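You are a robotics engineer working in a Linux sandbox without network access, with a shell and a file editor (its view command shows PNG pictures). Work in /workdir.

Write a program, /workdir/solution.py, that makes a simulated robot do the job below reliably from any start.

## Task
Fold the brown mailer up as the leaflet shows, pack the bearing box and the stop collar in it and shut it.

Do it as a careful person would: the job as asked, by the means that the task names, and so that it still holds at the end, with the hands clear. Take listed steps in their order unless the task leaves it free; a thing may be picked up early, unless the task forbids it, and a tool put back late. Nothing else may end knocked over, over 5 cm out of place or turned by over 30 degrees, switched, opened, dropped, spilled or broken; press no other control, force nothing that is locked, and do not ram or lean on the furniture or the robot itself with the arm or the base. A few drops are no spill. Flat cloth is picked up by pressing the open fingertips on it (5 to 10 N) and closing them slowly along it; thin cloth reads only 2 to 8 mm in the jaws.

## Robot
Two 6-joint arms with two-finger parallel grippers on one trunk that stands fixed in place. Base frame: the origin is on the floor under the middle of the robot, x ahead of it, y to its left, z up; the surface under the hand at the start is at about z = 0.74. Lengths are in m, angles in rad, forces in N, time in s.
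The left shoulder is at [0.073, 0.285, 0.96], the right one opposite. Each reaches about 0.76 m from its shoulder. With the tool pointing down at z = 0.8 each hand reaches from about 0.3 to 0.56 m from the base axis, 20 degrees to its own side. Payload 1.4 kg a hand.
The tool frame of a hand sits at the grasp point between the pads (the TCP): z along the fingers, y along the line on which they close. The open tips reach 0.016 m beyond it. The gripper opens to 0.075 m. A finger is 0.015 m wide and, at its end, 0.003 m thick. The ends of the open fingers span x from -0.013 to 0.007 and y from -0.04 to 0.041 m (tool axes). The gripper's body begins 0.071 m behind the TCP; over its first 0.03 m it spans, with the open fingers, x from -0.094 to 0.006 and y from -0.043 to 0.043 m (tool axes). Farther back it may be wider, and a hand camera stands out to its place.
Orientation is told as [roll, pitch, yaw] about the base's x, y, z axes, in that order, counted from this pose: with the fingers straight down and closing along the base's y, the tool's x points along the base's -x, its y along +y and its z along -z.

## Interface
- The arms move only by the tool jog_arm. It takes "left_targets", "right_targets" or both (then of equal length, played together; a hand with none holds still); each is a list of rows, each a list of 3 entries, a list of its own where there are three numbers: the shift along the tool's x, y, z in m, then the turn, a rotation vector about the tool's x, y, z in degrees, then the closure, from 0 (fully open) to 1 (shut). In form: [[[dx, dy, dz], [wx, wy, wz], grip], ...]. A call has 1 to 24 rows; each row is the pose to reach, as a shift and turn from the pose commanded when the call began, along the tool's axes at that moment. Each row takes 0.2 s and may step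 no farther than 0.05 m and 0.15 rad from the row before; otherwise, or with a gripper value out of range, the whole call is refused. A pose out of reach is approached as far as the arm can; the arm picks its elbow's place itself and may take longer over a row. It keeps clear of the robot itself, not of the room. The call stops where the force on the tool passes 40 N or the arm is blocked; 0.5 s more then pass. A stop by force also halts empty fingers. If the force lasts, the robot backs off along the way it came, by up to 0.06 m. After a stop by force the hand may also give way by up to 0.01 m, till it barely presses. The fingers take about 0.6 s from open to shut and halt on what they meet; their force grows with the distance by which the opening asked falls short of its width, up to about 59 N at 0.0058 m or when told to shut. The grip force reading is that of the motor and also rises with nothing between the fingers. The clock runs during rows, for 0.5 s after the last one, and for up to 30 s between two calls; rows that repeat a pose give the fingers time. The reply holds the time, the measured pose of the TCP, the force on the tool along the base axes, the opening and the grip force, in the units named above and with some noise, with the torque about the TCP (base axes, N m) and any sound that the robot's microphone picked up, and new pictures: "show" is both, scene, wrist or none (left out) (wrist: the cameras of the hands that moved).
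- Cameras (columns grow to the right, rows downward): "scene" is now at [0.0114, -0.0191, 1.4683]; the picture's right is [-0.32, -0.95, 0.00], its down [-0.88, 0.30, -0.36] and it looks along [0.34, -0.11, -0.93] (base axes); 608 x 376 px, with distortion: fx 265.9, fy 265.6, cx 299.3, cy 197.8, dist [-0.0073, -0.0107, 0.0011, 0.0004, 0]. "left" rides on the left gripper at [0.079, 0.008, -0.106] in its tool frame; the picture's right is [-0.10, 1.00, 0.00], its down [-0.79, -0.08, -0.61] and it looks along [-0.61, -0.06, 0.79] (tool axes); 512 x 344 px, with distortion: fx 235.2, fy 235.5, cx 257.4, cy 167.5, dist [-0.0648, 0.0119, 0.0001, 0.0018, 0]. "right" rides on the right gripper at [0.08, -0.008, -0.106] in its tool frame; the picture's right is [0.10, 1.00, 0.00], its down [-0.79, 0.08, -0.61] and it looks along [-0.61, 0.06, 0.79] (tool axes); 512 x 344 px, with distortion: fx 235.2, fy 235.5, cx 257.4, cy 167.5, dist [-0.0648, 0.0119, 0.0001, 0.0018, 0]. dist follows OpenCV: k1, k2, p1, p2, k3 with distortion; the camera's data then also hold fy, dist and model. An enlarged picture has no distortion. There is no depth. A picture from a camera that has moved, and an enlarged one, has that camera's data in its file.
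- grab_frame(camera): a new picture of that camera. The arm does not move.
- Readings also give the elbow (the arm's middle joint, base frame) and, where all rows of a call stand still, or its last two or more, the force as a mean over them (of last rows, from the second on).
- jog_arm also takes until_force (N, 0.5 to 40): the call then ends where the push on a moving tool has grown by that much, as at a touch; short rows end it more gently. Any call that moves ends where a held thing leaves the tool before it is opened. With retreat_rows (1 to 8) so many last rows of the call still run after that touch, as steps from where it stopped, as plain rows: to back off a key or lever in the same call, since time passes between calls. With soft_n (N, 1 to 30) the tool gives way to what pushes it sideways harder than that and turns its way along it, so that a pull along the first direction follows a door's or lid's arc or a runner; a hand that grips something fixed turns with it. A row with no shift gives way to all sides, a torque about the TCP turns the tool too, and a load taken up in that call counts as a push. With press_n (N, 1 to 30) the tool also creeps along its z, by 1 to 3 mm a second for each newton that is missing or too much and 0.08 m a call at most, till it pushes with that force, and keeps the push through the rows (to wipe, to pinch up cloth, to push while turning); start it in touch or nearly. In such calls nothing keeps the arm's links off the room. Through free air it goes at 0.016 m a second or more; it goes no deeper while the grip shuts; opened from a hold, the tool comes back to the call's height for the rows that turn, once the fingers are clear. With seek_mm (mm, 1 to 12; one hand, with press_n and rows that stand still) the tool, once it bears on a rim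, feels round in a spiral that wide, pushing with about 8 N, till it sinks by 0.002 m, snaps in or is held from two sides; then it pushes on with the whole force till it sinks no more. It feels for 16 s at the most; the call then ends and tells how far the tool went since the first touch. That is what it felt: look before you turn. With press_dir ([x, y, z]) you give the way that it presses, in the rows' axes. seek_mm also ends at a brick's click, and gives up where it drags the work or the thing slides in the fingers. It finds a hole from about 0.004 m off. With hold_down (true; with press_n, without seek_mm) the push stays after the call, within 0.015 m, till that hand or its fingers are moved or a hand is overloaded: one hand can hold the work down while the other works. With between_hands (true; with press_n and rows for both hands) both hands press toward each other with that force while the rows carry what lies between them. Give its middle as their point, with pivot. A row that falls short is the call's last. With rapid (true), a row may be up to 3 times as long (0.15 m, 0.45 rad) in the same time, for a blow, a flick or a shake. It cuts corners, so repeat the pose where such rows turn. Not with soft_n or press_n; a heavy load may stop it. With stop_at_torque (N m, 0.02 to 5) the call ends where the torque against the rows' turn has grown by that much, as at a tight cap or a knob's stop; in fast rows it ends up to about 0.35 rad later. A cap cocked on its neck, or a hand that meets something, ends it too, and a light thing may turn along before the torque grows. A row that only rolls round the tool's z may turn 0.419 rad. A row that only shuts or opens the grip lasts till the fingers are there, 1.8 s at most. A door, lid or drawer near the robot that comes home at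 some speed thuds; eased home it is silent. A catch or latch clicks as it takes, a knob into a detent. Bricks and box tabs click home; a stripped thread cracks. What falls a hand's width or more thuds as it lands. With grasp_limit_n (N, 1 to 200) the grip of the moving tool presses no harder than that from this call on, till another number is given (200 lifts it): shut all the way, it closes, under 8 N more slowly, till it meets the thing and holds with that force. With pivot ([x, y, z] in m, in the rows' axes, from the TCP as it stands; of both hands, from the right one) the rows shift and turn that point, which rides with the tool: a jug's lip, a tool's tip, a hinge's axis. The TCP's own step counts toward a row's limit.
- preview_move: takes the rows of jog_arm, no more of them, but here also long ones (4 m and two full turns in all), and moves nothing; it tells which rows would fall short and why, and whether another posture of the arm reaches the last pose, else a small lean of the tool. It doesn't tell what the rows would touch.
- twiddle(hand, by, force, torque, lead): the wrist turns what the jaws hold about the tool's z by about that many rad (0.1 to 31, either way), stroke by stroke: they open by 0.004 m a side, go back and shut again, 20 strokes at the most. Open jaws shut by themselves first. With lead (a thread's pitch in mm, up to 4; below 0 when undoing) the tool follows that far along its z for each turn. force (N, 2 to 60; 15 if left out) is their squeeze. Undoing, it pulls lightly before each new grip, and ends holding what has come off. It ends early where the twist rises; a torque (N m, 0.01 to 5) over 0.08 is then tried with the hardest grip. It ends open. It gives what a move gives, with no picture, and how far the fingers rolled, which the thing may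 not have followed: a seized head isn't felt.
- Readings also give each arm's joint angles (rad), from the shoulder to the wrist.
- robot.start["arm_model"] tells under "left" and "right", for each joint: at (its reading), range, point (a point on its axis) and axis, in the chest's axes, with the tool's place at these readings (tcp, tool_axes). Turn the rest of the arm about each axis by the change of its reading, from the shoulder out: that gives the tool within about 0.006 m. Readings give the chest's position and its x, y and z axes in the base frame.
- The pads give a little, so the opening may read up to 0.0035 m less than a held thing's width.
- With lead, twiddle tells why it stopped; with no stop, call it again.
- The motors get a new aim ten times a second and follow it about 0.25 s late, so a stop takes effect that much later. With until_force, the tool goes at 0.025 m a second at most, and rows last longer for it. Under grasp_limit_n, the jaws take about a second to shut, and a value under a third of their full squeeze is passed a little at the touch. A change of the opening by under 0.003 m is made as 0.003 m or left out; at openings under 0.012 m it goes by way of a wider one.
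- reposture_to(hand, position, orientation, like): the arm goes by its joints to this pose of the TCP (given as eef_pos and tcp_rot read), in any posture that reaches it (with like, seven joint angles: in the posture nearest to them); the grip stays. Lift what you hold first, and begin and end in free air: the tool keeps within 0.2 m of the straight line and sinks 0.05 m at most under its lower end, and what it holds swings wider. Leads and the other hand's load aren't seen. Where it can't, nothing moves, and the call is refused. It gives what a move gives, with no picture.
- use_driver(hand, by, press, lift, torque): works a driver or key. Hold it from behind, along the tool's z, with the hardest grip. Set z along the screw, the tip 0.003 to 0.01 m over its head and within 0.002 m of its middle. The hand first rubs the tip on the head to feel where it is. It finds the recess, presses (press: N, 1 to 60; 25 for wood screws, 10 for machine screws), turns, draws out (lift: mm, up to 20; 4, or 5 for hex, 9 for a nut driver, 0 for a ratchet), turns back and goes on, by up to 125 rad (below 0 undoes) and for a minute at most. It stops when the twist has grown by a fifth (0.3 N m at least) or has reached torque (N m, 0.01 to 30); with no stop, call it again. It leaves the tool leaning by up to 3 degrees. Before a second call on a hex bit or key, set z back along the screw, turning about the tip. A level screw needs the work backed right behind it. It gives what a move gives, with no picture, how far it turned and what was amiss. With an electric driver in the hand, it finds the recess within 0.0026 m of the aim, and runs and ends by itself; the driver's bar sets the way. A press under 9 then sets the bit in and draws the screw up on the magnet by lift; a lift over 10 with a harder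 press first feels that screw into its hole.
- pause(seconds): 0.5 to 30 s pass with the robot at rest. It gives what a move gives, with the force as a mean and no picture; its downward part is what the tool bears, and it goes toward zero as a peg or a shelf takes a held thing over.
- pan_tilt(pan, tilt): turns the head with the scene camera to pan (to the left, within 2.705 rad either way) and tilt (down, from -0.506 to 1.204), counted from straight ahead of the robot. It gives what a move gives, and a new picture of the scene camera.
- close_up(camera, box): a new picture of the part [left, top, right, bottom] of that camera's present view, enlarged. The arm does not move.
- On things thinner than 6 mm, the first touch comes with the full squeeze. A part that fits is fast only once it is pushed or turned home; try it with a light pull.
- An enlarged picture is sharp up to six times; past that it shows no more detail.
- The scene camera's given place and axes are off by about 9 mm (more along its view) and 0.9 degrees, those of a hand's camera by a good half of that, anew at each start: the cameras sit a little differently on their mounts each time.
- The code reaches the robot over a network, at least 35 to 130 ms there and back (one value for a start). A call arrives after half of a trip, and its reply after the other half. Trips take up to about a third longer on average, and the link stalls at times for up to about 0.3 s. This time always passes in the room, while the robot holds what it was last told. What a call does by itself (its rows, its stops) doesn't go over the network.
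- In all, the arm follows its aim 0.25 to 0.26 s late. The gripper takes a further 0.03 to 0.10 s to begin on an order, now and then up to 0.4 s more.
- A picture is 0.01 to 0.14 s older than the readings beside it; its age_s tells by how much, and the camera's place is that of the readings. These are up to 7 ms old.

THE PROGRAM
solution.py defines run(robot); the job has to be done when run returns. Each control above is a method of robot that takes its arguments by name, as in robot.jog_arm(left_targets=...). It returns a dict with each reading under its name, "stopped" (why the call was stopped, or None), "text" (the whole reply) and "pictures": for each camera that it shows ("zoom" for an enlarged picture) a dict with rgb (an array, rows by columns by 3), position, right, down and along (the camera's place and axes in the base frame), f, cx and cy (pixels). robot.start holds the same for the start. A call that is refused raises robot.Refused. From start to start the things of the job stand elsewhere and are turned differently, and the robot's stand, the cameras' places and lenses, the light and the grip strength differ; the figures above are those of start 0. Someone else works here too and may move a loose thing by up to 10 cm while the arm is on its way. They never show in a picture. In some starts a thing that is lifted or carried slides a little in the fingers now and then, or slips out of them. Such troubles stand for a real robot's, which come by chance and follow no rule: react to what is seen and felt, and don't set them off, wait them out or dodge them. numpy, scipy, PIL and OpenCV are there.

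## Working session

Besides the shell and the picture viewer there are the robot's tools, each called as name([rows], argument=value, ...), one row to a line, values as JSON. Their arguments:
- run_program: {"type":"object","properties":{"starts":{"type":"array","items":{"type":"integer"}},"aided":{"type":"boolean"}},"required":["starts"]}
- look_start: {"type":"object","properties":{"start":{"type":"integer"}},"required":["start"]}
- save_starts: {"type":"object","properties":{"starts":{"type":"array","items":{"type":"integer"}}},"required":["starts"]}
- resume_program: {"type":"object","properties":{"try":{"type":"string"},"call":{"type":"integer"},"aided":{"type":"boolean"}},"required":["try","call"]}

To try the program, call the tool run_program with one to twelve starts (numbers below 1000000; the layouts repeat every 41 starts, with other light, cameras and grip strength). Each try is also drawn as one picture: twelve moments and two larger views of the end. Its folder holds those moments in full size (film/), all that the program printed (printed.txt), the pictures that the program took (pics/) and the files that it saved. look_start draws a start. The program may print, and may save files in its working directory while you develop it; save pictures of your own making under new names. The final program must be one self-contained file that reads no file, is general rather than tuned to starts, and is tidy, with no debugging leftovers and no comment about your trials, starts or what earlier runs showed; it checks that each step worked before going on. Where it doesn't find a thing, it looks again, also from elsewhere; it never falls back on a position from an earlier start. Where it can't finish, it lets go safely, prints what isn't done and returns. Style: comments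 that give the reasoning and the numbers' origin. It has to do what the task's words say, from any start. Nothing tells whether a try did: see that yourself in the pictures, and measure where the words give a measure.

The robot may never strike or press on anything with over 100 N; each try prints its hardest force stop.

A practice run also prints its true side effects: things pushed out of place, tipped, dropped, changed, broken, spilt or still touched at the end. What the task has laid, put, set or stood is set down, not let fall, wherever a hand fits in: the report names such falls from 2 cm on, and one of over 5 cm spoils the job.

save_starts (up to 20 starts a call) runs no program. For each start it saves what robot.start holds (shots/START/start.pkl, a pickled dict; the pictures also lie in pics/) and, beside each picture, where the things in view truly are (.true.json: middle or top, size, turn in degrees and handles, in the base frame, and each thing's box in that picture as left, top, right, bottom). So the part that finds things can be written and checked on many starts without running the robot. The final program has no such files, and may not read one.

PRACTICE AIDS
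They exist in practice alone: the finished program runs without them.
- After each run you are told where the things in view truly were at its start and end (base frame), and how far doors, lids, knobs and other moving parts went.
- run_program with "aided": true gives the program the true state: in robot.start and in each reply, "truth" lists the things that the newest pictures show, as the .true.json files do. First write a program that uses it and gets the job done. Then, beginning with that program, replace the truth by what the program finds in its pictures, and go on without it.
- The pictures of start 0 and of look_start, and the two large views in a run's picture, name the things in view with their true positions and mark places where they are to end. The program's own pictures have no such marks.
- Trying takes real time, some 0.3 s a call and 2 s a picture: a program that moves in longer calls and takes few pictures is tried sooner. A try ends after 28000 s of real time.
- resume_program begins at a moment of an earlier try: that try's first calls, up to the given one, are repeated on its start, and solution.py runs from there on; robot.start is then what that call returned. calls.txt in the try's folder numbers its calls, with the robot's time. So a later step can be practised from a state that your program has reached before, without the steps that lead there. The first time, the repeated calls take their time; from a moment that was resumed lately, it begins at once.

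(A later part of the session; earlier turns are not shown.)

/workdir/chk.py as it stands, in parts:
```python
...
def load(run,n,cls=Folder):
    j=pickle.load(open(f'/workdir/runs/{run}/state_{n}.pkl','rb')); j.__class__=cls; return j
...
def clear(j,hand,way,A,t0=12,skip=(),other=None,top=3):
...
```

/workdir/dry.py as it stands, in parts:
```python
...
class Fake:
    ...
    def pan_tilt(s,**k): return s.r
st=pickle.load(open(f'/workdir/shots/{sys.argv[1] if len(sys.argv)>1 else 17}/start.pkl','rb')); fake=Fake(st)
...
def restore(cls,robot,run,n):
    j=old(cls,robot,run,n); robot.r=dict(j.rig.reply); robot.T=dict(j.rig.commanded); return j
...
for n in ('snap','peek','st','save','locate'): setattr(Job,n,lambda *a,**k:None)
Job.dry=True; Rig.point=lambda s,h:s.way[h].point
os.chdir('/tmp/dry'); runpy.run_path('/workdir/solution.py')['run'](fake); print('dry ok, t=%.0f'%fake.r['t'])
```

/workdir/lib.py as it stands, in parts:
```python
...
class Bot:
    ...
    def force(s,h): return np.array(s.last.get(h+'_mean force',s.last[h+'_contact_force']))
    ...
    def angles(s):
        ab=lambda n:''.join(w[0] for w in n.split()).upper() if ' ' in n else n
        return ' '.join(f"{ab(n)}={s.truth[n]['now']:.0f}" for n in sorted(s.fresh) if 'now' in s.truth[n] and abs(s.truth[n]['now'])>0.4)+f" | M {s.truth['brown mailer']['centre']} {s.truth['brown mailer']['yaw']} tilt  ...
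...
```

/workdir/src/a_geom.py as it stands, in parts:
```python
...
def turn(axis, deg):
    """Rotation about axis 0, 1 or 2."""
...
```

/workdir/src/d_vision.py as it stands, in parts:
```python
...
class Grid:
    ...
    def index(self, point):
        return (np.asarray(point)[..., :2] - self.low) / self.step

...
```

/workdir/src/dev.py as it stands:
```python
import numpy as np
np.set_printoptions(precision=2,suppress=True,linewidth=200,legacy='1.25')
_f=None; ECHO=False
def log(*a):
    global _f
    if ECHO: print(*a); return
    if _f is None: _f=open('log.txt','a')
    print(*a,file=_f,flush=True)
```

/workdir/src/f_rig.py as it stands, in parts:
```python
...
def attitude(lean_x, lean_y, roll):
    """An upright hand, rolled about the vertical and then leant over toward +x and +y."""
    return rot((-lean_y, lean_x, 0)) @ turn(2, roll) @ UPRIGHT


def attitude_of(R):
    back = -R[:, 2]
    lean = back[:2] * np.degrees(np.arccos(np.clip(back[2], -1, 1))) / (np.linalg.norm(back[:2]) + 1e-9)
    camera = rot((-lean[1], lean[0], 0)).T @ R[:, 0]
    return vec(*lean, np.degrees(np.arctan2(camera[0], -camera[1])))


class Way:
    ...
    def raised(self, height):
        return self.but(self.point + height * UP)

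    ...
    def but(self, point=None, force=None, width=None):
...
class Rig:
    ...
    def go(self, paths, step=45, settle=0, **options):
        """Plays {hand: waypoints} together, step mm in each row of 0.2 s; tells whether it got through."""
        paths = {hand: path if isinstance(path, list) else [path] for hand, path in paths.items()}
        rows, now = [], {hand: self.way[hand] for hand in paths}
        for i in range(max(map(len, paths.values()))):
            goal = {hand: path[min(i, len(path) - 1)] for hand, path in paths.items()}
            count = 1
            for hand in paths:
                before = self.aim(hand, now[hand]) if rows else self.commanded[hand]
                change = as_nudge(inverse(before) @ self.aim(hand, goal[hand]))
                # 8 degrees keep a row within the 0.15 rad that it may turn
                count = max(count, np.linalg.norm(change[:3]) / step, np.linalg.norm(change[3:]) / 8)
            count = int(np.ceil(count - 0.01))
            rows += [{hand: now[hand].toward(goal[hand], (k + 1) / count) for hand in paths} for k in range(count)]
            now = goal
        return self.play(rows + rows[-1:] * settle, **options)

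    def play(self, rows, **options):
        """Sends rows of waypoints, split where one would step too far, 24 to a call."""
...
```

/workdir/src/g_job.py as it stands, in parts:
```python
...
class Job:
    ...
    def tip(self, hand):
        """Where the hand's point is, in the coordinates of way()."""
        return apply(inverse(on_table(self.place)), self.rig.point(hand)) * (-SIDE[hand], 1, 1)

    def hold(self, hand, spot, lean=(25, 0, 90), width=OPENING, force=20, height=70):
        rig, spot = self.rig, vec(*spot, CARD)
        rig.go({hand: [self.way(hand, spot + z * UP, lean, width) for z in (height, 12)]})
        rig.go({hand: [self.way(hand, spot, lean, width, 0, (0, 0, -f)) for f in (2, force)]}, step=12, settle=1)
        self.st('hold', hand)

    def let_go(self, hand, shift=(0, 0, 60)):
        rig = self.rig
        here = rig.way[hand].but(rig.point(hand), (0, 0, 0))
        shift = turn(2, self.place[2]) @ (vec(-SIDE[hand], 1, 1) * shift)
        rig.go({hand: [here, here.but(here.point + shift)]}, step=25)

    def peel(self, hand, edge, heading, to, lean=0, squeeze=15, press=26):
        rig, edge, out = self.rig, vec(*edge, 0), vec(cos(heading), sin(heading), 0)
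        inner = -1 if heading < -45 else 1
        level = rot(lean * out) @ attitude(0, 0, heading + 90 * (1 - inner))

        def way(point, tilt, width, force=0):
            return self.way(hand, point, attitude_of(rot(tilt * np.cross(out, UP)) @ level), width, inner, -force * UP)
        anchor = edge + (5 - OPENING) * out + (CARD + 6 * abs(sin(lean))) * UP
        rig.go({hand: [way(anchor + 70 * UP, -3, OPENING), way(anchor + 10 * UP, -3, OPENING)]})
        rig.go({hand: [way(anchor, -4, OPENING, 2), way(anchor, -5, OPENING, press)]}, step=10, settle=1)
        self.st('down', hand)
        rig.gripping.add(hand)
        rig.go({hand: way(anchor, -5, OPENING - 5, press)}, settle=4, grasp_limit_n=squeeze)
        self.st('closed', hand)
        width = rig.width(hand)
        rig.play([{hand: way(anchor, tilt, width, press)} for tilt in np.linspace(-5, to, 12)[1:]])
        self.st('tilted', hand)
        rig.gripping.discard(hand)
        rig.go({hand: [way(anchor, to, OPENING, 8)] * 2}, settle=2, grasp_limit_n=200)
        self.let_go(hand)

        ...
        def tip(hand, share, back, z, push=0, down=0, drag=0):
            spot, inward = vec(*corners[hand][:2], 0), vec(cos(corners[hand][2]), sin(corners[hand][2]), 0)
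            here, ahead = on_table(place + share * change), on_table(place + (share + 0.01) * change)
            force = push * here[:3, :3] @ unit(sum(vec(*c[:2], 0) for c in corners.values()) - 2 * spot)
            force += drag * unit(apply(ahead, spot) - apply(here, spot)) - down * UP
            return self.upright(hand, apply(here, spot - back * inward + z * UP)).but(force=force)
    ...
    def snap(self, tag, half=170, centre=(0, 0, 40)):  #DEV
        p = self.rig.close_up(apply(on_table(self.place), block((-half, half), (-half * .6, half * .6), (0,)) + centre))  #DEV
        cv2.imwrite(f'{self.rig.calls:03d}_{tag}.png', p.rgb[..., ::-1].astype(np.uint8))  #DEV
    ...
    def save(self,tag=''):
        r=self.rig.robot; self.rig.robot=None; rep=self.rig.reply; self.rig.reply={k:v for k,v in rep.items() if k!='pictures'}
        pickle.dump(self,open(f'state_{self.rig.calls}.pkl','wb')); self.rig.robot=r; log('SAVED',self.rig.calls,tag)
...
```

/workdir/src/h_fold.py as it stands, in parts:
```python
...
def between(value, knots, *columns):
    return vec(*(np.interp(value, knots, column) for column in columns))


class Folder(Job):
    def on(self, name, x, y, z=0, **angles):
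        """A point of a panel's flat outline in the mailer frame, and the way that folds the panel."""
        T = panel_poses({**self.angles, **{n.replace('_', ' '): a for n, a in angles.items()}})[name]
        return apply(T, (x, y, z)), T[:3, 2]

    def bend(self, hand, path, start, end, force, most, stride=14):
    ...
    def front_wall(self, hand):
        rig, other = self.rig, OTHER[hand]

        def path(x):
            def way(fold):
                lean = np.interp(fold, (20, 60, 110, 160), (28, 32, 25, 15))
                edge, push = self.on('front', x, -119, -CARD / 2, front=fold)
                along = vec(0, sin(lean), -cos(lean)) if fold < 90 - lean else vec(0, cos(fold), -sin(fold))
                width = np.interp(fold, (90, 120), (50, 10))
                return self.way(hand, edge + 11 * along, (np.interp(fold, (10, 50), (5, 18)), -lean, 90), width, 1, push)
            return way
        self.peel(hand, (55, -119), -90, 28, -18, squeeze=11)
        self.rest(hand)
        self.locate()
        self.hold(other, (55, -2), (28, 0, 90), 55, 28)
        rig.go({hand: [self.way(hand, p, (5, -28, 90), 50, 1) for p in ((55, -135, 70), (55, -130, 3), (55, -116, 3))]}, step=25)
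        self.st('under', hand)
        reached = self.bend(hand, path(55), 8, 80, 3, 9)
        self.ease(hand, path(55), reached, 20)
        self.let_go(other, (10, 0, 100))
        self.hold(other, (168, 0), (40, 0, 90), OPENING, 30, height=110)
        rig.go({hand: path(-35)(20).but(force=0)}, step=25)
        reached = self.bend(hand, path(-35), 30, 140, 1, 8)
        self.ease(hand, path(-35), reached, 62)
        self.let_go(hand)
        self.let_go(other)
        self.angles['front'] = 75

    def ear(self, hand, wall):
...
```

resume_program(try="033_start17", call=193, aided=true)

```text
start 17: the program ran to its end; ended at 421 s after 54 calls; force stops 0; side effects: none; picture: runs/034_start17/film.png
truly, at the start (base frame, m): brown mailer middle [0.416, -0.052, 0.741], turned -105.0 degrees; bearing box middle [0.534, 0.222, 0.749], turned 45.0 degrees; brown mailer inside top [0.42, -0.053, 0.743], turned -105.0 degrees; stop collar middle [0.528, -0.239, 0.748], turned 26.0 degrees; brown mailer right inner wall middle [0.367, -0.24, 0.742], turned to -0.0 degrees (shut 90.0, open 0.0); brown mailer right wall top middle [0.376, -0.207, 0.742], turned to -0.0 degrees (shut 90.0, open 0.0); brown mailer right outer wall middle [0.385, -0.173, 0.742], turned to 0.0 degrees (shut 90.0, open 0.0); brown mailer right front ear middle [0.303, -0.141, 0.742], turned to 0.0 degrees (shut 90.0, open 0.0); brown mailer left inner wall middle [0.465, 0.136, 0.742], turned to 0.0 degrees (shut 90.0, open 0.0)
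truly, at the end (base frame, m): brown mailer middle [0.413, -0.016, 0.742], turned -92.0 degrees; bearing box middle [0.431, 0.495, 0.749], turned 45.0 degrees; brown mailer inside top [0.417, -0.017, 0.743], turned -92.0 degrees; stop collar middle [0.423, -0.498, 0.748], turned 27.0 degrees; brown mailer right inner wall middle [0.405, -0.21, 0.742], turned to 0.3 degrees (shut 90.0, open 0.0); brown mailer left inner wall middle [0.421, 0.178, 0.742], turned to 0.3 degrees (shut 90.0, open 0.0); brown mailer right wall top middle [0.406, -0.176, 0.742], turned to -0.3 degrees (shut 90.0, open 0.0); brown mailer right front ear middle [0.362, -0.107, 0.779], turned to 83.4 degrees (shut 90.0, open 0.0); brown mailer left wall top middle [0.419, 0.143, 0.742], turned to -0.4 degrees (shut 90.0, open 0.0); brown mailer right lid wing middle [0.52, -0.125, 0.846], turned to 21.5 degrees (shut 90.0, open 0.0); brown mailer right outer wall middle [0.408, -0.141, 0.742], turned to 0.0 degrees (shut 90.0, open 0.0); brown mailer left front ear middle [0.37, 0.078, 0.779], turned to 83.7 degrees (shut 90.0, open 0.0); brown mailer right back ear middle [0.461, -0.112, 0.78], turned to 81.0 degrees (shut 90.0, open 0.0); brown mailer left outer wall middle [0.418, 0.109, 0.742], turned to 0.0 degrees (shut 90.0, open 0.0); brown mailer left lid wing middle [0.536, 0.084, 0.842], turned to 0.0 degrees (shut 90.0, open 0.0); brown mailer left back ear middle [0.468, 0.075, 0.78], turned to 82.7 degrees (shut 90.0, open 0.0)
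truly, parts that move: brown mailer right inner wall turns from 90 (shut) to 0 (open) degrees: -0 at the start, -0 to 0.4 on the way, 0.3 at the end; brown mailer right wall top turns from 90 (shut) to 0 (open) degrees: -0 at the start, -0.3 to -0 on the way, -0.3 at the end; brown mailer right outer wall turns from 90 (shut) to 0 (open) degrees: 0 at the start, 0 to 1.7 on the way, 0 at the end; brown mailer right front ear turns from 90 (shut) to 0 (open) degrees: 0 at the start, -3.2 to 161.5 on the way, 83.4 at the end; brown mailer left inner wall turns from 90 (shut) to 0 (open) degrees: 0 at the start, 0 to 1 on the way, 0.3 at the end; brown mailer right lid wing turns from 90 (shut) to 0 (open) degrees: 21.6 at the start, 21.5 to 21.6 on the way, 21.5 at the end; brown mailer right back ear turns from 90 (shut) to 0 (open) degrees: -1 at the start, -1 to 157 on the way, 81 at the end; brown mailer tuck flap turns from 90 (shut) to 0 (open) degrees: 0.1 at the start, 0.1 to 0.1 on the way, 0.1 at the end
```

```bash
cd /workdir && ./rr 70; ./vv 3 0.7
```

```text
/workdir/runs/034_start17/
195 341s hold r [178.6 -6.3 3.2] e[4 -6 0] F[-0.4 -2.3 27.3] w73.1 | BW=64 FW=73 LFE=-1 RBE=-1 RFE=-1 RLW=22 M[413, -17, 742] -92.0
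196 345s behind l [-130.4 75.7 10.2] e[-0 -0 1] F[0.9 -1.3 1] w0.0 | BW=64 LBE=2 LFE=-1 RBE=-1 RFE=-1 M[413, -17, 742] -92.0
197 346s bend 22 f1.3 l [-127 53.8 21] e[1 2 0] F[0 2.6 -2] w0.0 | BW=72 LBE=26 LFE=-1 RBE=-1 RFE=-1 ROW=1 M[413, -17, 744] -92.0 tilt 1
198 347s bend 44 f1.4 l [-120 42.4 26.7] e[1 2 -0] F[-0.7 2.5 -0.3] w0.0 | BW=72 LBE=46 LFE=-1 RBE=-1 RFE=-1 ROW=2 M[413, -17, 745] -92.0 tilt 2
199 348s bend 70 f1.6 l [-107.4 30.6 31.6] e[1 -1 1] F[-1.1 1.2 -0.5] w0.0 | BW=72 LBE=73 LFE=-1 RBE=-1 RFE=-1 M[413, -17, 742] -92.0
200 350s bend 96 f1.4 l [-89.6 26.5 33] e[2 -1 -0] F[-0.4 0.5 0.2] w0.0 | BW=68 LBE=97 LFE=-1 RBE=-1 RFE=-1 M[413, -17, 742] -92.0
201 351s bend 122 f1.2 l [-72.8 30.8 29.8] e[1 0 -2] F[-0.5 0.3 -1.2] w0.0 | BW=65 LBE=121 LFE=-1 RBE=-1 RFE=-1 M[413, -17, 742] -92.0
202 352s bend 147 f1.0 l [-59.7 41.8 25.9] e[-1 2 -1] F[-0.2 -0.2 -0.7] w0.0 | BW=63 FW=73 LBE=144 LFE=-1 RBE=-1 RFE=-1 M[413, -17, 742] -92.0
203 353s bend 164 f0.8 l [-54.8 50.3 20] e[-3 -1 -1] F[-0.7 -1.5 -0.1] w0.0 | BW=57 LBE=159 LFE=-1 RBE=-1 RFE=-1 M[413, -17, 742] -92.0
206 357s free l [-129.9 28.3 96.2] e[1 -3 -5] F[0.5 -0.3 -0.7] w0.0 | LBE=83 LFE=-1 RBE=-1 RFE=-1 RLW=22 M[413, -17, 742] -92.0
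207 359s behind l [-132.4 -70.2 15.4] e[-2 4 3] F[-1.7 0.3 -0.3] w0.0 | FW=73 LBE=83 LFE=5 RBE=-1 RFE=-1 RLW=22 M[413, -17, 742] -92.0
208 360s bend 18 f1.3 l [-127.7 -52.3 17.8] e[0 -4 -2] F[-2 -1.6 -1.5] w0.0 | FW=73 LBE=83 LFE=25 RBE=-1 RFE=-1 RLW=22 M[413, -17, 742] -92.0
209 362s bend 43 f1.8 l [-121 -38.6 23.8] e[1 -1 1] F[0.6 -1.2 -1.1] w0.0 | FW=73 LBE=83 LFE=44 RBE=-1 RFE=-1 RLW=22 M[413, -17, 742] -92.0
210 363s bend 66 f1.7 l [-108.1 -30.1 25.1] e[1 -3 -1] F[-0.2 -1.1 -0.6] w0.0 | BW=57 FW=73 LBE=83 LFE=70 RBE=-1 RFE=-1 M[413, -17, 742] -92.0
211 364s bend 92 f1.7 l [-92.7 -21.9 30.8] e[1 0 3] F[-0.7 -0.8 0.1] w0.0 | BW=57 FW=72 LBE=83 LFE=96 RBE=-1 RFE=-1 M[413, -17, 742] -92.0
212 366s bend 119 f1.6 l [-74.5 -26.2 28.5] e[2 -2 2] F[-0.6 1.1 -0.6] w0.0 | BW=57 FW=68 LBE=83 LFE=121 RBE=-1 RFE=-1 M[413, -17, 742] -92.0
213 367s bend 146 f1.3 l [-60.3 -37.5 26.3] e[0 -3 2] F[-0.5 -0.1 1.1] w0.0 | BW=57 FW=66 LBE=83 LFE=144 RBE=-1 RFE=-1 M[413, -17, 742] -92.0
214 368s bend 168 f1.0 l [-53.7 -49.6 20.1] e[-2 -1 0] F[-0.6 0.2 0.3] w0.0 | BW=57 FW=65 LBE=83 LFE=162 RBE=-1 RFE=-1 M[413, -17, 742] -92.0
217 372s free l [-130.1 -28.1 92.7] e[0 -2 -4] F[-0.2 0.2 -0.7] w0.0 | FW=65 LBE=83 LFE=84 RBE=-1 RFE=-1 M[413, -17, 742] -92.0
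220 382s hold l [-175.1 -4 3.5] e[-0 -4 1] F[1.3 -1.2 27.2] w74.7 | LBE=83 LFE=84 RBE=-1 RFE=-1 RLW=22 M[413, -17, 742] -92.0
221 386s behind r [132.2 79.4 12.2] e[2 4 3] F[0.5 0.8 -0.5] w0.0 | BW=57 LBE=83 LFE=84 RBE=2 RFE=-1 RLW=22 M[413, -17, 742] -92.0
222 387s bend 23 f1.3 r [127.3 53.4 22.3] e[-1 1 1] F[0.4 2.2 -0.6] w0.0 | BW=68 LBE=83 LFE=84 LOW=1 RBE=27 RFE=-1 RLW=22 M[413, -17, 743] -92.0 tilt 1
223 388s bend 46 f1.3 r [120.2 40.8 26.7] e[-0 1 -0] F[0.7 1.4 -1.3] w0.0 | BW=68 LBE=83 LFE=84 LOW=1 RBE=46 RFE=-1 RLW=22 M[413, -17, 744] -92.0 tilt 1
224 390s bend 70 f1.5 r [107.9 30.5 31.3] e[0 -0 0] F[1.6 1.4 -0.5] w0.0 | BW=68 LBE=83 LFE=84 LOW=1 RBE=69 RFE=-1 RLW=22 M[413, -17, 743] -92.0 tilt 1
225 391s bend 95 f1.5 r [90.8 26 32.7] e[-0 -1 -0] F[1.4 0 -0.9] w0.0 | BW=68 LBE=83 LFE=84 RBE=93 RFE=-1 RLW=22 M[413, -17, 742] -92.0
226 392s bend 120 f1.5 r [74 31.5 31.3] e[-0 1 -0] F[0.8 0.4 -0.3] w0.0 | BW=66 LBE=83 LFE=84 RBE=116 RFE=-1 RLW=22 M[413, -17, 742] -92.0
227 393s bend 144 f1.4 r [62 41.3 26.4] e[2 2 -1] F[0.8 0.2 -1] w0.0 | BW=63 FW=65 LBE=83 LFE=84 RBE=138 RFE=-1 RLW=22 M[413, -17, 742] -92.0
228 394s bend 166 f1.3 r [55.5 52.6 21.4] e[4 1 0] F[0.8 -1.6 1.6] w0.0 | BW=58 LBE=83 LFE=84 RBE=157 RFE=-1 RLW=22 M[413, -17, 742] -92.0
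231 398s free r [130.5 29.2 96.7] e[-0 -2 -4] F[0.4 0.4 -0.8] w0.0 | LBE=83 LFE=84 RBE=81 RFE=-1 RLW=22 M[413, -17, 742] -92.0
232 400s behind r [132.7 -71.4 14.8] e[3 3 2] F[2.4 -0.3 1.3] w0.0 | FW=65 LBE=83 LFE=84 RBE=81 RFE=4 M[413, -16, 742] -92.0
233 402s bend 19 f1.3 r [127 -52.3 19.5] e[-1 -4 -0] F[0.5 -1.8 -1.7] w0.0 | FW=71 LBE=83 LFE=84 RBE=81 RFE=25 M[413, -16, 742] -92.0
234 403s bend 41 f1.7 r [119.9 -40.7 24.5] e[-2 -3 1] F[0.2 -1.4 0.5] w0.0 | FW=71 LBE=83 LFE=84 RBE=81 RFE=41 M[413, -16, 742] -92.0
235 404s bend 64 f1.8 r [110 -29.8 26] e[-0 -2 0] F[0.7 0.9 -1.5] w0.0 | FW=72 LBE=83 LFE=84 RBE=81 RFE=63 RLW=22 M[413, -16, 742] -92.0
236 405s bend 90 f1.8 r [94.1 -22.3 30.8] e[-1 0 3] F[1 -0.7 -0.3] w0.0 | BW=58 FW=72 LBE=83 LFE=84 RBE=81 RFE=90 M[413, -16, 742] -92.0
237 406s bend 117 f1.7 r [75.7 -26.1 29.9] e[-2 -2 3] F[1.1 -0.1 0.1] w0.0 | BW=58 FW=69 LBE=83 LFE=84 RBE=81 RFE=115 M[413, -16, 742] -92.0
238 408s bend 144 f1.4 r [61.6 -37.1 26] e[0 -3 2] F[0.8 -1 0.1] w0.0 | BW=58 FW=66 LBE=83 LFE=84 RBE=81 RFE=140 M[413, -16, 742] -92.0
239 409s bend 168 f1.1 r [54.7 -50 19.8] e[3 -2 -0] F[1.2 0.4 0.3] w0.0 | BW=58 FW=64 LBE=83 LFE=84 RBE=81 RFE=162 M[413, -16, 742] -92.0
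242 412s free r [130.6 -28.4 92.8] e[-0 -2 -3] F[0.5 0.9 -1.4] w0.0 | FW=64 LBE=83 LFE=84 RBE=81 RFE=83 RLW=22 M[413, -16, 742] -92.0
locate [417.5 -15.2 -91.8 60.7] moved [-0.1 0.2 0.1] 200 0.73 | LBE=83 LFE=84 RBE=81 RFE=83 RLW=22 M[413, -16, 742] -92.0
SAVED 246 
28.03:59
```

View /workdir/v/m.png

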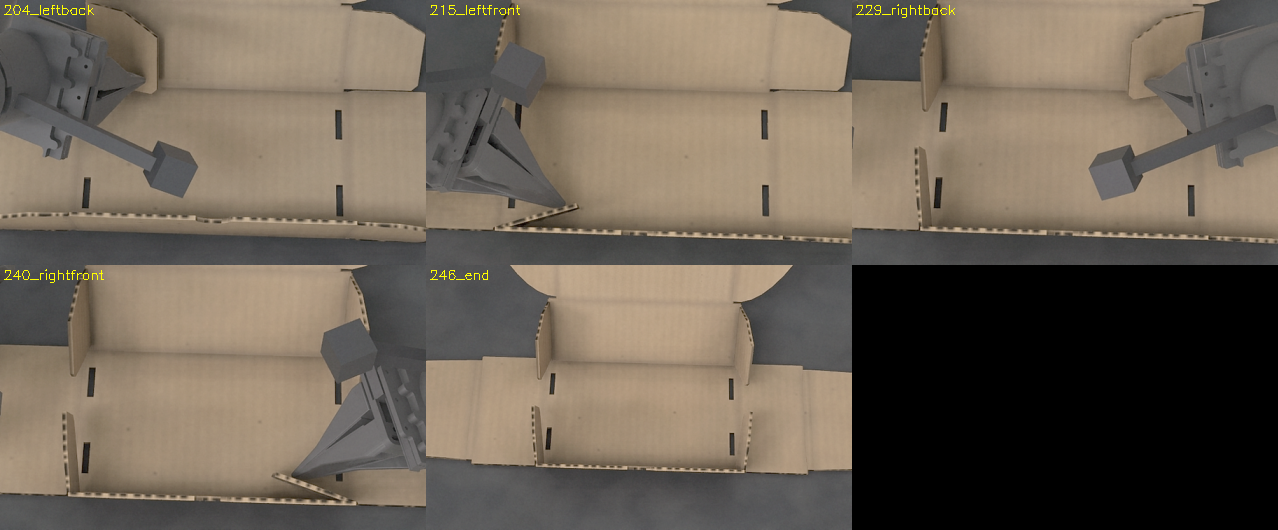

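```bash
cd /workdir
cat >> src/h_fold.py <<'E'

    def astride(self, hand, point, tilt, lean, width, force=(0, 0, 0)):
        """The jaws across a side wall, tilted outward and leant toward the front; point is the inner tip."""
        return self.way(hand, point, attitude_of(turn(1, tilt) @ turn(0, lean) @ attitude(0, 0, 0)), width, 1, force)

    def raising(self, hand):
        def path(fold):
            curl = np.interp(fold, (0, 20), (10, 24))
            tilt = np.interp(fold, (0, 30, 95), (52, 52, 42))
            edge, push = self.on('right inner', 223, -8, -CARD / 2 - 3, right_outer=fold, right_top=curl)
            slope = max(fold + curl, 90 - tilt)
            return self.astride(hand, edge - 12 * vec(cos(slope), 0, sin(slope)), tilt, np.interp(fold, (0, 50), (8, 20)), 0, push)
        return path

    def rolling(self, hand):
        def path(curl):
            point, push = self.on('right inner', np.interp(curl, (25, 60, 180), (211, 207, 203)), np.interp(curl, (25, 120), (-8, -12)), -CARD / 2 - 2,
                                  right_outer=np.interp(curl, (25, 70, 100), (96, 96, 90)), right_top=min(curl, 45 + curl / 4), right_inner=max(0.75 * curl - 45, 0))
            tilt = np.interp(curl, (25, 60, 90, 120, 150, 180), (42, 36, 25, 14, 5, 0))
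            width = (np.interp(curl, (60, 90), (102, 96)) - point[0]) / cos(tilt)
            return self.astride(hand, point, tilt, 22, width * np.interp(curl, (25, 40), (0, 1)), push)
        return path
E
cat > p2.py <<'E'
from chk import *
j=load('034_start17',246); j.angles={'front':70,'back':66,'right wing':22,**{f'{h} {w} ear':83 for h in SIDE for w in ('front','back')}}; A=j.angles
H=j.way('left',(22,0,3),(27,0,90),44)
print('holder',clear(j,'left',H,A,skip=['base']))
for lean in (0,15,25):
  for t in (0,28): print('peel',lean,t,clear(j,'right',j.astride('right',(153,0,4),-t,lean,68),A,skip=['right inner','right top','right outer']))
p=j.raising('right')
for f in (0,10,20,40,60,80,95): print(f,clear(j,'right',p(f),{**A,'right outer':f,'right top':np.interp(f,(0,20),(10,24))},other=H))
p=j.rolling('right')
H2=j.way('left',(70,0,52),(35,0,-90),40)
for c in (25,40,60,75,90,120,150,180):
    B={**A,'right outer':np.interp(c,(25,70,100),(96,96,90)),'right top':min(c,45+c/4),'right inner':max(.75*c-45,0)}
    if c>70: B.update(front=90,back=90)
    print(c,round(p(c).width),clear(j,'right',p(c),B,other=H if c<70 else H2,top=5))
for w,z,th in ((75,66,66),(40,52,90)):
  for lean in (25,35):
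    print('ears',clear(j,'left',j.way('left',(70,0,z),(lean,0,-90),w),{**A,'front':th,'back':th},top=5))
E
python3 p2.py
```

```text
holder [-22   0   3] [-27   0 -90] front=26@82 LBE=28@104 LFE=28@104 | tab=36 ik=63
peel 0 0 [153   0   4] [0 0 0] RW=9@112 RBE=30@76 RFE=36@71 | tab=4 ik=44
peel 0 28 [153   0   4] [-28   0   0] RBE=-1@97 RW=-0@137 back=4@115 | tab=32 ik=23
peel 15 0 [153   0   4] [  0 -15   0] RW=10@126 RFE=30@71 RBE=33@85 | tab=2 ik=61
peel 15 28 [153   0   4] [-27 -16   4] RBE=-1@88 RFE=-0@84 RW=12@127 | tab=36 ik=46
peel 25 0 [153   0   4] [  0 -25   0] RFE=30@71 RW=31@126 RBE=37@83 | tab=1 ik=49
peel 25 28 [153   0   4] [-26 -26   6] RFE=-1@84 RBE=2@87 RW=33@127 | tab=33 ik=53
0 [213  -8   1] [52 -9 -4] RI=-1@15 | tab=12 ik=35 hands=218
10 [207  -8  31] [ 51 -12  -5] RI=-1@17 | tab=42 ik=35 hands=199
20 [195  -8  58] [ 51 -15  -6] RI=-0@13 | tab=68 ik=35 hands=177
40 [170  -8  89] [ 49 -20  -8] RI=3@12 | tab=100 ik=39 hands=144
60 [135  -8 110] [ 45 -22  -9] RI=5@12 | tab=124 ik=45 hands=107
80 [ 95  -8 118] [ 42 -22  -8] RI=8@12 | tab=137 ik=48 hands=67
95 [ 65  -8 114] [ 40 -22  -8] RI=10@12 | tab=136 ik=50 hands=38
25 0 [ 62  -8 113] [ 40 -24  -9] RI=9@12 | tab=134 ik=48 hands=34
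40 66 [ 51  -9 103] [ 37 -24  -8] RFE=10@66 RI=10@12 RO=13@66 RT=14@66 RBE=29@69 | tab=58 ik=46 hands=27
60 74 [42 -9 88] [ 34 -23  -7] RFE=5@74 RI=10@13 RO=11@74 RT=22@75 RBE=23@74 | tab=41 ik=47 hands=25
75 69 [ 39 -10  78] [ 29 -23  -6] RW=0@120 RFE=2@69 RO=7@69 tuck=8@126 lid=8@123 | tab=42 ik=49 hands=106
90 60 [ 42 -11  69] [ 24 -23  -5] RW=-0@124 RFE=-0@60 RO=3@60 lid=8@123 tuck=8@123 | tab=43 ik=52 hands=108
120 49 [ 49 -12  48] [ 13 -22  -3] RFE=-1@49 RW=-1@129 RO=1@49 RT=8@57 RBE=8@52 | tab=34 ik=57 hands=111
150 33 [ 63 -12  32] [  5 -22  -1] RFE=-1@34 RW=-1@131 RO=1@33 RT=4@49 RBE=6@40 | tab=54 ik=61 hands=107
180 13 [ 83 -12  24] [  0 -22   0] RFE=-1@27 RW=-0@129 RO=1@17 RT=1@46 RI=2@35 | tab=65 ik=63 hands=110
ears [-70   0  66] [-25   0  90] LFE=3@48 LBE=4@48 LW=36@100 | tab=72 ik=7
ears [-70   0  66] [-35   0  90] LFE=-0@48 LBE=1@45 LW=34@97 back=38@48 front=38@48 | tab=67 ik=9
ears [-70   0  52] [-25   0  90] LBE=0@32 LFE=1@37 LW=9@95 lid=13@81 front=29@39 | tab=66 ik=7
ears [-70   0  52] [-35   0  90] LFE=-1@36 LBE=-1@36 LW=9@104 lid=20@70 front=28@48 | tab=58 ik=9
```

```bash
cd /workdir && python3 - <<'E'
s=open('src/h_fold.py').read()
s=s.replace("np.interp(curl, (25, 120), (-8, -12))","np.interp(curl, (25, 90), (-8, -20))").replace("return self.astride(hand, point, tilt, 22, width","return self.astride(hand, point, tilt, np.interp(curl, (25, 90), (20, 26)), width")
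open('src/h_fold.py','w').write(s)
E
cat > solution.py <<'E'
import sys; sys.path.insert(0,'/workdir/src')
from h_fold import *
def run(robot):
    j=Folder.restore(robot,'034_start17',246); rig=j.rig; R,Lh='right','left'; j.angles.update({'back':58,'front':64})
    j.peel(R,(225,-3),0,26,12,squeeze=11); j.st('peeled',R)
    p=j.raising(R); w=p(0).but(force=0)
    out=j.astride(R,(240,-8,2),52,8,0)
    rig.go({R:out.raised(60)})
    j.hold(Lh,(28,0),(27,0,90),44,20,height=110)
    rig.go({R:[out.raised(15),out,j.astride(R,(213,-8,2),52,8,0)]},step=20); j.st('under',R); j.snap('under',130,(120,0,30))
    j.bend(R,p,0,95,1.2,5,stride=14); j.snap('raised',130,(60,0,60)); j.save()
    p=j.rolling(R)
    j.bend(R,p,25,65,1.5,6,stride=14); j.snap('65',130,(60,0,60)); j.save()
    j.bend(R,p,65,120,2.5,9,stride=14); j.snap('120',130,(60,0,60))
    j.bend(R,p,120,178,2.5,9,stride=14); j.snap('180',130,(60,0,60))
    robot.pan_tilt(pan=2.5,tilt=-0.5)
E
./dry.py
```

```text
NEAR 269 {'hands': 12}
NEAR 270 {'hands': 11}
NEAR 272 {'hands': 14}
dry ok, t=464
```

```bash
cd /workdir && sed -i 's/j.hold(Lh,(28,0),(27,0,90)/j.hold(Lh,(40,0),(27,0,90)/' solution.py && ./dry.py
```

```text
dry ok, t=464
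```

resume_program(try="034_start17", call=246, aided=true)

```text
start 17: the program ran to its end; ended at 467 s after 33 calls; force stops 0; side effects: spares mailer is still touched; spares mailer right front ear is still touched; spares mailer right inner is still touched; picture: runs/035_start17/film.png
truly, at the start (base frame, m): brown mailer middle [0.416, -0.052, 0.741], turned -105.0 degrees; bearing box middle [0.534, 0.222, 0.749], turned 45.0 degrees; brown mailer inside top [0.42, -0.053, 0.743], turned -105.0 degrees; stop collar middle [0.528, -0.239, 0.748], turned 26.0 degrees; brown mailer right inner wall middle [0.367, -0.24, 0.742], turned to -0.0 degrees (shut 90.0, open 0.0); brown mailer right wall top middle [0.376, -0.207, 0.742], turned to -0.0 degrees (shut 90.0, open 0.0); brown mailer right outer wall middle [0.385, -0.173, 0.742], turned to 0.0 degrees (shut 90.0, open 0.0); brown mailer right front ear middle [0.303, -0.141, 0.742], turned to 0.0 degrees (shut 90.0, open 0.0); brown mailer left inner wall middle [0.465, 0.136, 0.742], turned to 0.0 degrees (shut 90.0, open 0.0)
truly, at the end (base frame, m): brown mailer middle [0.412, -0.021, 0.741], turned -92.0 degrees; bearing box middle [0.431, 0.495, 0.749], turned 45.0 degrees; brown mailer inside top [0.416, -0.021, 0.743], turned -92.0 degrees; brown mailer right front ear middle [0.356, -0.099, 0.78], turned to 110.9 degrees (shut 90.0, open 0.0); brown mailer right wall top middle [0.409, -0.101, 0.807], turned to 1.5 degrees (shut 90.0, open 0.0); brown mailer right outer wall middle [0.409, -0.108, 0.773], turned to 101.6 degrees (shut 90.0, open 0.0); brown mailer right inner wall middle [0.409, -0.093, 0.84], turned to -0.4 degrees (shut 90.0, open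 0.0); brown mailer left front ear middle [0.365, 0.074, 0.78], turned to 83.7 degrees (shut 90.0, open 0.0); brown mailer left back ear middle [0.468, 0.07, 0.78], turned to 82.6 degrees (shut 90.0, open 0.0); brown mailer left outer wall middle [0.418, 0.104, 0.742], turned to 0.0 degrees (shut 90.0, open 0.0); brown mailer right back ear middle [0.462, -0.103, 0.779], turned to 112.1 degrees (shut 90.0, open 0.0); brown mailer front wall middle [0.339, -0.018, 0.768], turned to 57.2 degrees (shut 90.0, open 0.0); brown mailer back wall middle [0.486, -0.024, 0.768], turned to 57.2 degrees (shut 90.0, open 0.0); brown mailer left wall top middle [0.419, 0.139, 0.742], turned to -0.4 degrees (shut 90.0, open 0.0); brown mailer left inner wall middle [0.421, 0.173, 0.742], turned to 0.3 degrees (shut 90.0, open 0.0); brown mailer right lid wing middle [0.521, -0.129, 0.846], turned to 21.5 degrees (shut 90.0, open 0.0)
truly, parts that move: brown mailer right inner wall turns from 90 (shut) to 0 (open) degrees: -0 at the start, -0.7 to 24 on the way, -0.4 at the end; brown mailer right wall top turns from 90 (shut) to 0 (open) degrees: -0 at the start, -0.3 to 11 on the way, 1.5 at the end; brown mailer right outer wall turns from 90 (shut) to 0 (open) degrees: 0 at the start, -0.1 to 101.9 on the way, 101.6 at the end; brown mailer right front ear turns from 90 (shut) to 0 (open) degrees: 0 at the start, -1.1 to 161.5 on the way, 110.9 at the end; brown mailer left inner wall turns from 90 (shut) to 0 (open) degrees: 0 at the start, 0 to 0.5 on the way, 0.3 at the end; brown mailer right lid wing turns from 90 (shut) to 0 (open) degrees: 21.5 at the start, 21.5 to 21.5 on the way, 21.5 at the end; brown mailer left front ear turns from 90 (shut) to 0 (open) degrees: -1.1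 at the start, -1.1 to 161.8 on the way, 83.7 at the end; brown mailer left wall top turns from 90 (shut) to 0 (open) degrees: -0.4 at the start, -0.4 to -0.3 on the way, -0.4 at the end
```

```bash
cd /workdir && ./rr 70 | sed -E 's/(LBE|LFE)=8[34] //g; s/RLW=22 //'; ./vv 3 0.7
```

```text
/workdir/runs/035_start17/
248 423s down r [156.4 -7.5 4.5] e[1 -4 0] F[-5.7 -0.8 27.7] w74.5 | BW=58 FW=64 RBE=81 RFE=83 M[413, -16, 742] -92.0
249 425s closed r [162.2 -8.1 1.3] e[7 -5 -3] F[-1.8 -0 27.2] w66.6 | BW=58 FW=64 RBE=81 RFE=83 M[413, -21, 742] -92.0
250 428s tilted r [164.9 -7.7 6.1] e[10 -5 2] F[1.4 -0.1 26.5] w62.9 | BW=58 FW=64 RBE=81 RFE=83 RIW=24 RWT=5 M[413, -21, 742] -92.0
252 431s peeled r [165.1 -7.5 62.6] e[2 -1 -3] F[0.2 0.3 -1] w74.9 | BW=58 FW=64 RBE=81 RFE=83 RIW=6 RWT=1 M[412, -21, 742] -92.0
255 442s hold l [-41.4 -1.9 4.4] e[-1 -2 1] F[-0.2 -0.9 20.2] w43.9 | BW=58 FW=64 RIW=6 RWT=1 M[412, -21, 741] -92.0
256 443s under r [224.8 -6.6 0.2] e[12 1 -2] F[5.7 -0.1 1.7] w0.0 | BW=58 FW=64 RFE=83 RIW=7 RWT=1 M[412, -21, 741] -92.0
258 445s bend 14 f1.2 r [205.7 -4 42.5] e[3 4 -0] F[1.8 1.1 -0.1] w0.0 | BW=58 FW=64 RBE=81 RFE=83 RIW=16 ROW=14 RWT=8 M[412, -21, 741] -92.0
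259 446s bend 28 f1.4 r [185.9 -6.8 72.2] e[-0 1 1] F[0.3 0 -1.4] w0.0 | BW=58 FW=64 RBE=81 RFE=83 RIW=17 ROW=29 RWT=10 M[412, -21, 741] -92.0
260 448s bend 43 f1.3 r [166 -4.9 94.1] e[-0 3 2] F[1.4 1.6 1.1] w0.0 | BW=58 FW=64 RBE=81 RFE=83 RIW=16 ROW=45 RWT=9 M[412, -21, 741] -92.0
261 449s bend 57 f1.2 r [141.3 -6.1 108] e[1 2 0] F[1.4 1.2 -1.7] w0.0 | BW=58 FW=64 RBE=81 RFE=83 RIW=16 ROW=59 RWT=8 M[412, -21, 741] -92.0
262 450s bend 71 f1.2 r [113.2 -10.5 114.2] e[-0 -2 -2] F[1.1 -0.2 -1.2] w0.0 | BW=58 FW=64 RBE=81 RFE=83 RIW=16 ROW=74 RWT=8 M[412, -21, 741] -92.0
263 451s bend 85 f1.2 r [84.8 -9.5 116.4] e[-0 -1 -1] F[1.5 0.1 0.4] w0.0 | BW=58 FW=64 RBE=88 RFE=88 RIW=15 ROW=88 RWT=8 M[412, -21, 741] -92.0
264 452s bend 96 f1.1 r [64.1 -10.9 112.5] e[3 -3 -1] F[1.4 -1 -0.3] w0.0 | BW=58 FW=64 RBE=102 RFE=105 RIW=16 ROW=97 RWT=9 M[412, -21, 741] -92.0
SAVED 265 
266 454s bend 36 f1.5 r [45.9 -11 113.6] e[-6 -0 9] F[0.5 -0.1 4.8] w60.8 | BW=58 FW=64 RBE=96 RFE=98 RIW=9 ROW=94 RWT=2 M[412, -21, 741] -92.0
267 455s bend 41 f1.9 r [38.9 -11.1 111.9] e[-7 2 16] F[2 -1.2 6.5] w70.7 | BW=58 FW=64 RBE=97 RFE=98 RIW=8 ROW=94 RWT=1 M[412, -21, 741] -92.0
268 456s bend 43 f3.2 r [34.2 -11.8 112.5] e[-9 2 20] F[2 -1.8 7.5] w70.5 | BW=58 FW=64 RBE=102 RFE=105 RIW=8 ROW=97 RWT=1 M[412, -21, 741] -92.0
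269 457s bend 75 f5.0 r [46.3 -20.5 79.7] e[3 -7 -11] F[0.4 0.8 1.8] w73.5 | BW=58 FW=64 RBE=81 RFE=84 RIW=9 ROW=76 RWT=2 M[412, -21, 741] -92.0
SAVED 270 
271 458s bend 90 f2.5 r [45.6 -21.4 70.6] e[6 -3 -5] F[1 -0.7 3.3] w66.6 | BW=58 FW=64 RBE=83 RFE=84 RIW=11 ROW=78 RWT=3 M[412, -21, 741] -92.0
272 459s bend 119 f1.9 r [54.3 -29.1 51.6] e[9 -9 -8] F[0.8 -1.8 1.9] w54.2 | BW=58 FW=64 RBE=86 RFE=86 RIW=11 ROW=84 RWT=4 M[412, -21, 741] -92.0
274 461s bend 142 f2.5 r [62.7 -27.8 39.4] e[8 -8 -0] F[-0 -2.4 3.5] w42.4 | BW=58 FW=64 RBE=87 RFE=87 RIW=20 ROW=85 RWT=11 M[412, -21, 741] -92.0
275 462s bend 150 f1.7 r [70.9 -23.8 43.5] e[4 -4 14] F[3.9 -4.1 14.5] w35.0 | BW=58 FW=62 RBE=113 RFE=117 ROW=102 RWT=1 M[412, -21, 741] -92.0
276 463s bend 163 f2.0 r [77.6 -23.7 43.2] e[6 -4 16] F[3.4 -4.5 13.8] w34.5 | BW=57 FW=60 RBE=113 RFE=114 RIW=-1 ROW=102 RWT=2 M[412, -21, 741] -92.0
277 464s bend 180 f1.8 r [85.3 -24.1 43.2] e[4 -4 18] F[3.3 -5.6 13.9] w34.3 | BW=57 FW=58 RBE=112 RFE=111 ROW=101 RWT=2 M[412, -21, 741] -92.0
28.04:04
```

View /workdir/v/m.png

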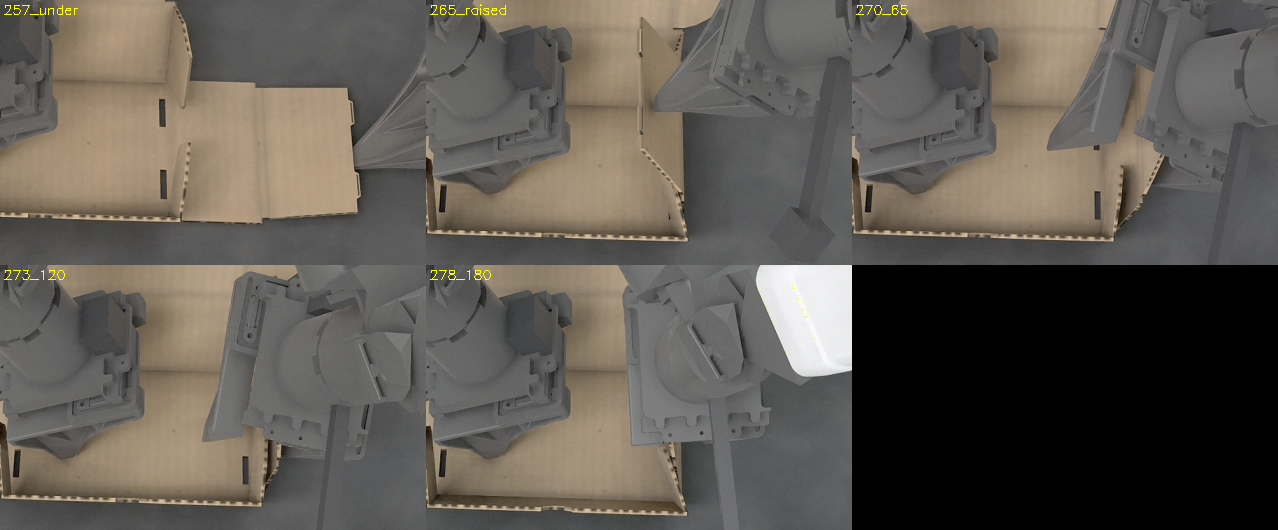

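```bash
cd /workdir && python3 - <<'E'
s=open('src/f_rig.py').read()
s=s.replace("""np.linalg.norm(change[3:]) / 8)
""","""np.linalg.norm(change[3:]) / 8)
                if goal[hand].force.any():      # the jaws act sooner than the arm, so in touch they go slowly
                    count = max(count, abs(goal[hand].width - now[hand].width) / 4)
""",1)
open('src/f_rig.py','w').write(s)
s=open('src/h_fold.py').read()
a=s.index("    def raising"); s=s[:a]+'''    def raising(self, hand):
        def path(fold):
            curl, tilt, depth, lean, width = between(fold, (0, 20, 45, 95), (10, 24, 24, 24), (52, 52, 50, 42), (8, 10, 13, 22),
                                                     (8, 12, 18, 20), (0, 0, 0, 56))
            edge, push = self.on('right inner', 223, -8, -CARD / 2 - 2, right_outer=fold, right_top=curl / 3, right_inner=2 * curl / 3)
            slope = max(fold + curl, 90 - tilt)
            return self.astride(hand, edge - depth * vec(cos(slope), 0, sin(slope)), tilt, lean, width, push)
        return path

    def rolling(self, hand):
        def path(curl):
            outer, inner, tilt, y, lean, back = between(
                curl, (25, 60, 90, 120, 150, 180), (96, 98, 92, 90, 90, 90), (16, 38, 52, 66, 78, 90), (42, 36, 25, 14, 5, 0),
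                (-8, -14, -20, -20, -20, -20), (20, 23, 26, 26, 26, 26), (108, 100, 96, 96, 95.5, 95))
            point, push = self.on('right inner', 201, y, -CARD / 2 - 1, right_outer=outer, right_top=curl - inner, right_inner=inner)
            return self.astride(hand, point, tilt, lean, min((back - point[0]) / cos(tilt), OPENING), push)
        return path
'''
open('src/h_fold.py','w').write(s)
s=open('src/g_job.py').read()
s=s.replace("""        width = rig.width(hand)
        rig.play(""","""        width = rig.width(hand)
        # the inner finger has drawn the card along until its edge met the outer one
        drawn = ((self.tip(hand) - edge) @ out + width) * out * (-SIDE[hand], 1, 1)
        rig.play(""").replace("""        self.let_go(hand)

    def slide""","""        self.let_go(hand)
        self.place = self.place + turn(2, self.place[2]) @ drawn

    def slide""")
open('src/g_job.py','w').write(s)
E
cat > solution.py <<'E'
import sys; sys.path.insert(0,'/workdir/src')
from h_fold import *
def run(robot):
    j=Folder.restore(robot,'034_start17',246); rig=j.rig; R,Lh='right','left'; j.angles.update({'back':58,'front':64})
    j.peel(R,(223,-3),0,29,12,squeeze=11); j.st('peeled',R); log(j.place)
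    p=j.raising(R); w=p(0).but(force=0)
    out=j.astride(R,(238,-8,2),52,8,0)
    rig.go({R:out.raised(60)})
    j.hold(Lh,(40,0),(27,0,90),44,20,height=110)
    rig.go({R:[out.raised(15),out,j.astride(R,(213,-8,2),52,8,0)]},step=20); j.st('under',R)
    j.bend(R,p,0,95,1.2,5,stride=14); j.snap('raised',130,(60,0,60)); j.save()
    p=j.rolling(R)
    j.bend(R,p,25,65,1.5,6,stride=14); j.snap('65',130,(60,0,60)); j.save()
    j.bend(R,p,65,120,2.5,9,stride=14); j.snap('120',130,(60,0,60))
    j.bend(R,p,120,178,2.5,9,stride=14); j.snap('180',130,(60,0,60))
    robot.pan_tilt(pan=2.5,tilt=-0.5)
E
sed -i "s/Job.dry=True;/Job.dry=True; Fake.held=0.07;/" dry.py; ./dry.py
```

```text
[417.51 -15.19 -91.78]
dry ok, t=468
```

resume_program(try="034_start17", call=246, aided=true)

```text
start 17: the program ran to its end; ended at 481 s after 45 calls; force stops 0; side effects: spares mailer is still touched; spares mailer right inner is still touched; picture: runs/036_start17/film.png
truly, at the start (base frame, m): brown mailer middle [0.416, -0.052, 0.741], turned -105.0 degrees; bearing box middle [0.534, 0.222, 0.749], turned 45.0 degrees; brown mailer inside top [0.42, -0.053, 0.743], turned -105.0 degrees; stop collar middle [0.528, -0.239, 0.748], turned 26.0 degrees; brown mailer right inner wall middle [0.367, -0.24, 0.742], turned to -0.0 degrees (shut 90.0, open 0.0); brown mailer right wall top middle [0.376, -0.207, 0.742], turned to -0.0 degrees (shut 90.0, open 0.0); brown mailer right outer wall middle [0.385, -0.173, 0.742], turned to 0.0 degrees (shut 90.0, open 0.0); brown mailer right front ear middle [0.303, -0.141, 0.742], turned to 0.0 degrees (shut 90.0, open 0.0); brown mailer left inner wall middle [0.465, 0.136, 0.742], turned to 0.0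 degrees (shut 90.0, open 0.0)
truly, at the end (base frame, m): brown mailer middle [0.413, -0.019, 0.741], turned -92.0 degrees; bearing box middle [0.431, 0.495, 0.749], turned 45.0 degrees; brown mailer inside top [0.417, -0.019, 0.743], turned -92.0 degrees; brown mailer right wall top middle [0.409, -0.101, 0.806], turned to 41.7 degrees (shut 90.0, open 0.0); brown mailer right inner wall middle [0.411, -0.069, 0.8], turned to 56.8 degrees (shut 90.0, open 0.0); brown mailer right front ear middle [0.361, -0.099, 0.779], turned to 109.1 degrees (shut 90.0, open 0.0); brown mailer right outer wall middle [0.409, -0.108, 0.773], turned to 97.6 degrees (shut 90.0, open 0.0); brown mailer left front ear middle [0.369, 0.076, 0.78], turned to 83.7 degrees (shut 90.0, open 0.0); brown mailer left back ear middle [0.466, 0.072, 0.78], turned to 82.6 degrees (shut 90.0, open 0.0); brown mailer right back ear middle [0.459, -0.103, 0.779], turned to 108.1 degrees (shut 90.0, open 0.0); brown mailer left outer wall middle [0.418, 0.106, 0.742], turned to 0.0 degrees (shut 90.0, open 0.0); brown mailer front wall middle [0.342, -0.016, 0.769], turned to 63.3 degrees (shut 90.0, open 0.0); brown mailer back wall middle [0.484, -0.022, 0.769], turned to 61.2 degrees (shut 90.0, open 0.0); brown mailer left wall top middle [0.419, 0.141, 0.742], turned to -0.4 degrees (shut 90.0, open 0.0); brown mailer right lid wing middle [0.514, -0.127, 0.849], turned to 21.5 degrees (shut 90.0, open 0.0); brown mailer left inner wall middle [0.421, 0.175, 0.742], turned to 0.3 degrees (shut 90.0, open 0.0)
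truly, parts that move: brown mailer right inner wall turns from 90 (shut) to 0 (open) degrees: -0 at the start, -0 to 56.8 on the way, 56.8 at the end; brown mailer right wall top turns from 90 (shut) to 0 (open) degrees: -0 at the start, -0.3 to 56.3 on the way, 41.7 at the end; brown mailer right outer wall turns from 90 (shut) to 0 (open) degrees: 0 at the start, -0.1 to 99.6 on the way, 97.6 at the end; brown mailer right front ear turns from 90 (shut) to 0 (open) degrees: 0 at the start, 0 to 111.8 on the way, 109.1 at the end; brown mailer left inner wall turns from 90 (shut) to 0 (open) degrees: 0 at the start, 0 to 0.3 on the way, 0.3 at the end; brown mailer left wall top turns from 90 (shut) to 0 (open) degrees: -0.4 at the start, -0.4 to -0.4 on the way, -0.4 at the end; brown mailer right lid wing turns from 90 (shut) to 0 (open) degrees: 21.5 at the start, 21.5 to 21.5 on the way, 21.5 at the end; brown mailer left front ear turns from 90 (shut) to 0 (open) degrees: 83.7 at the start, 83.7 to 83.7 on the way, 83.7 at the end
```

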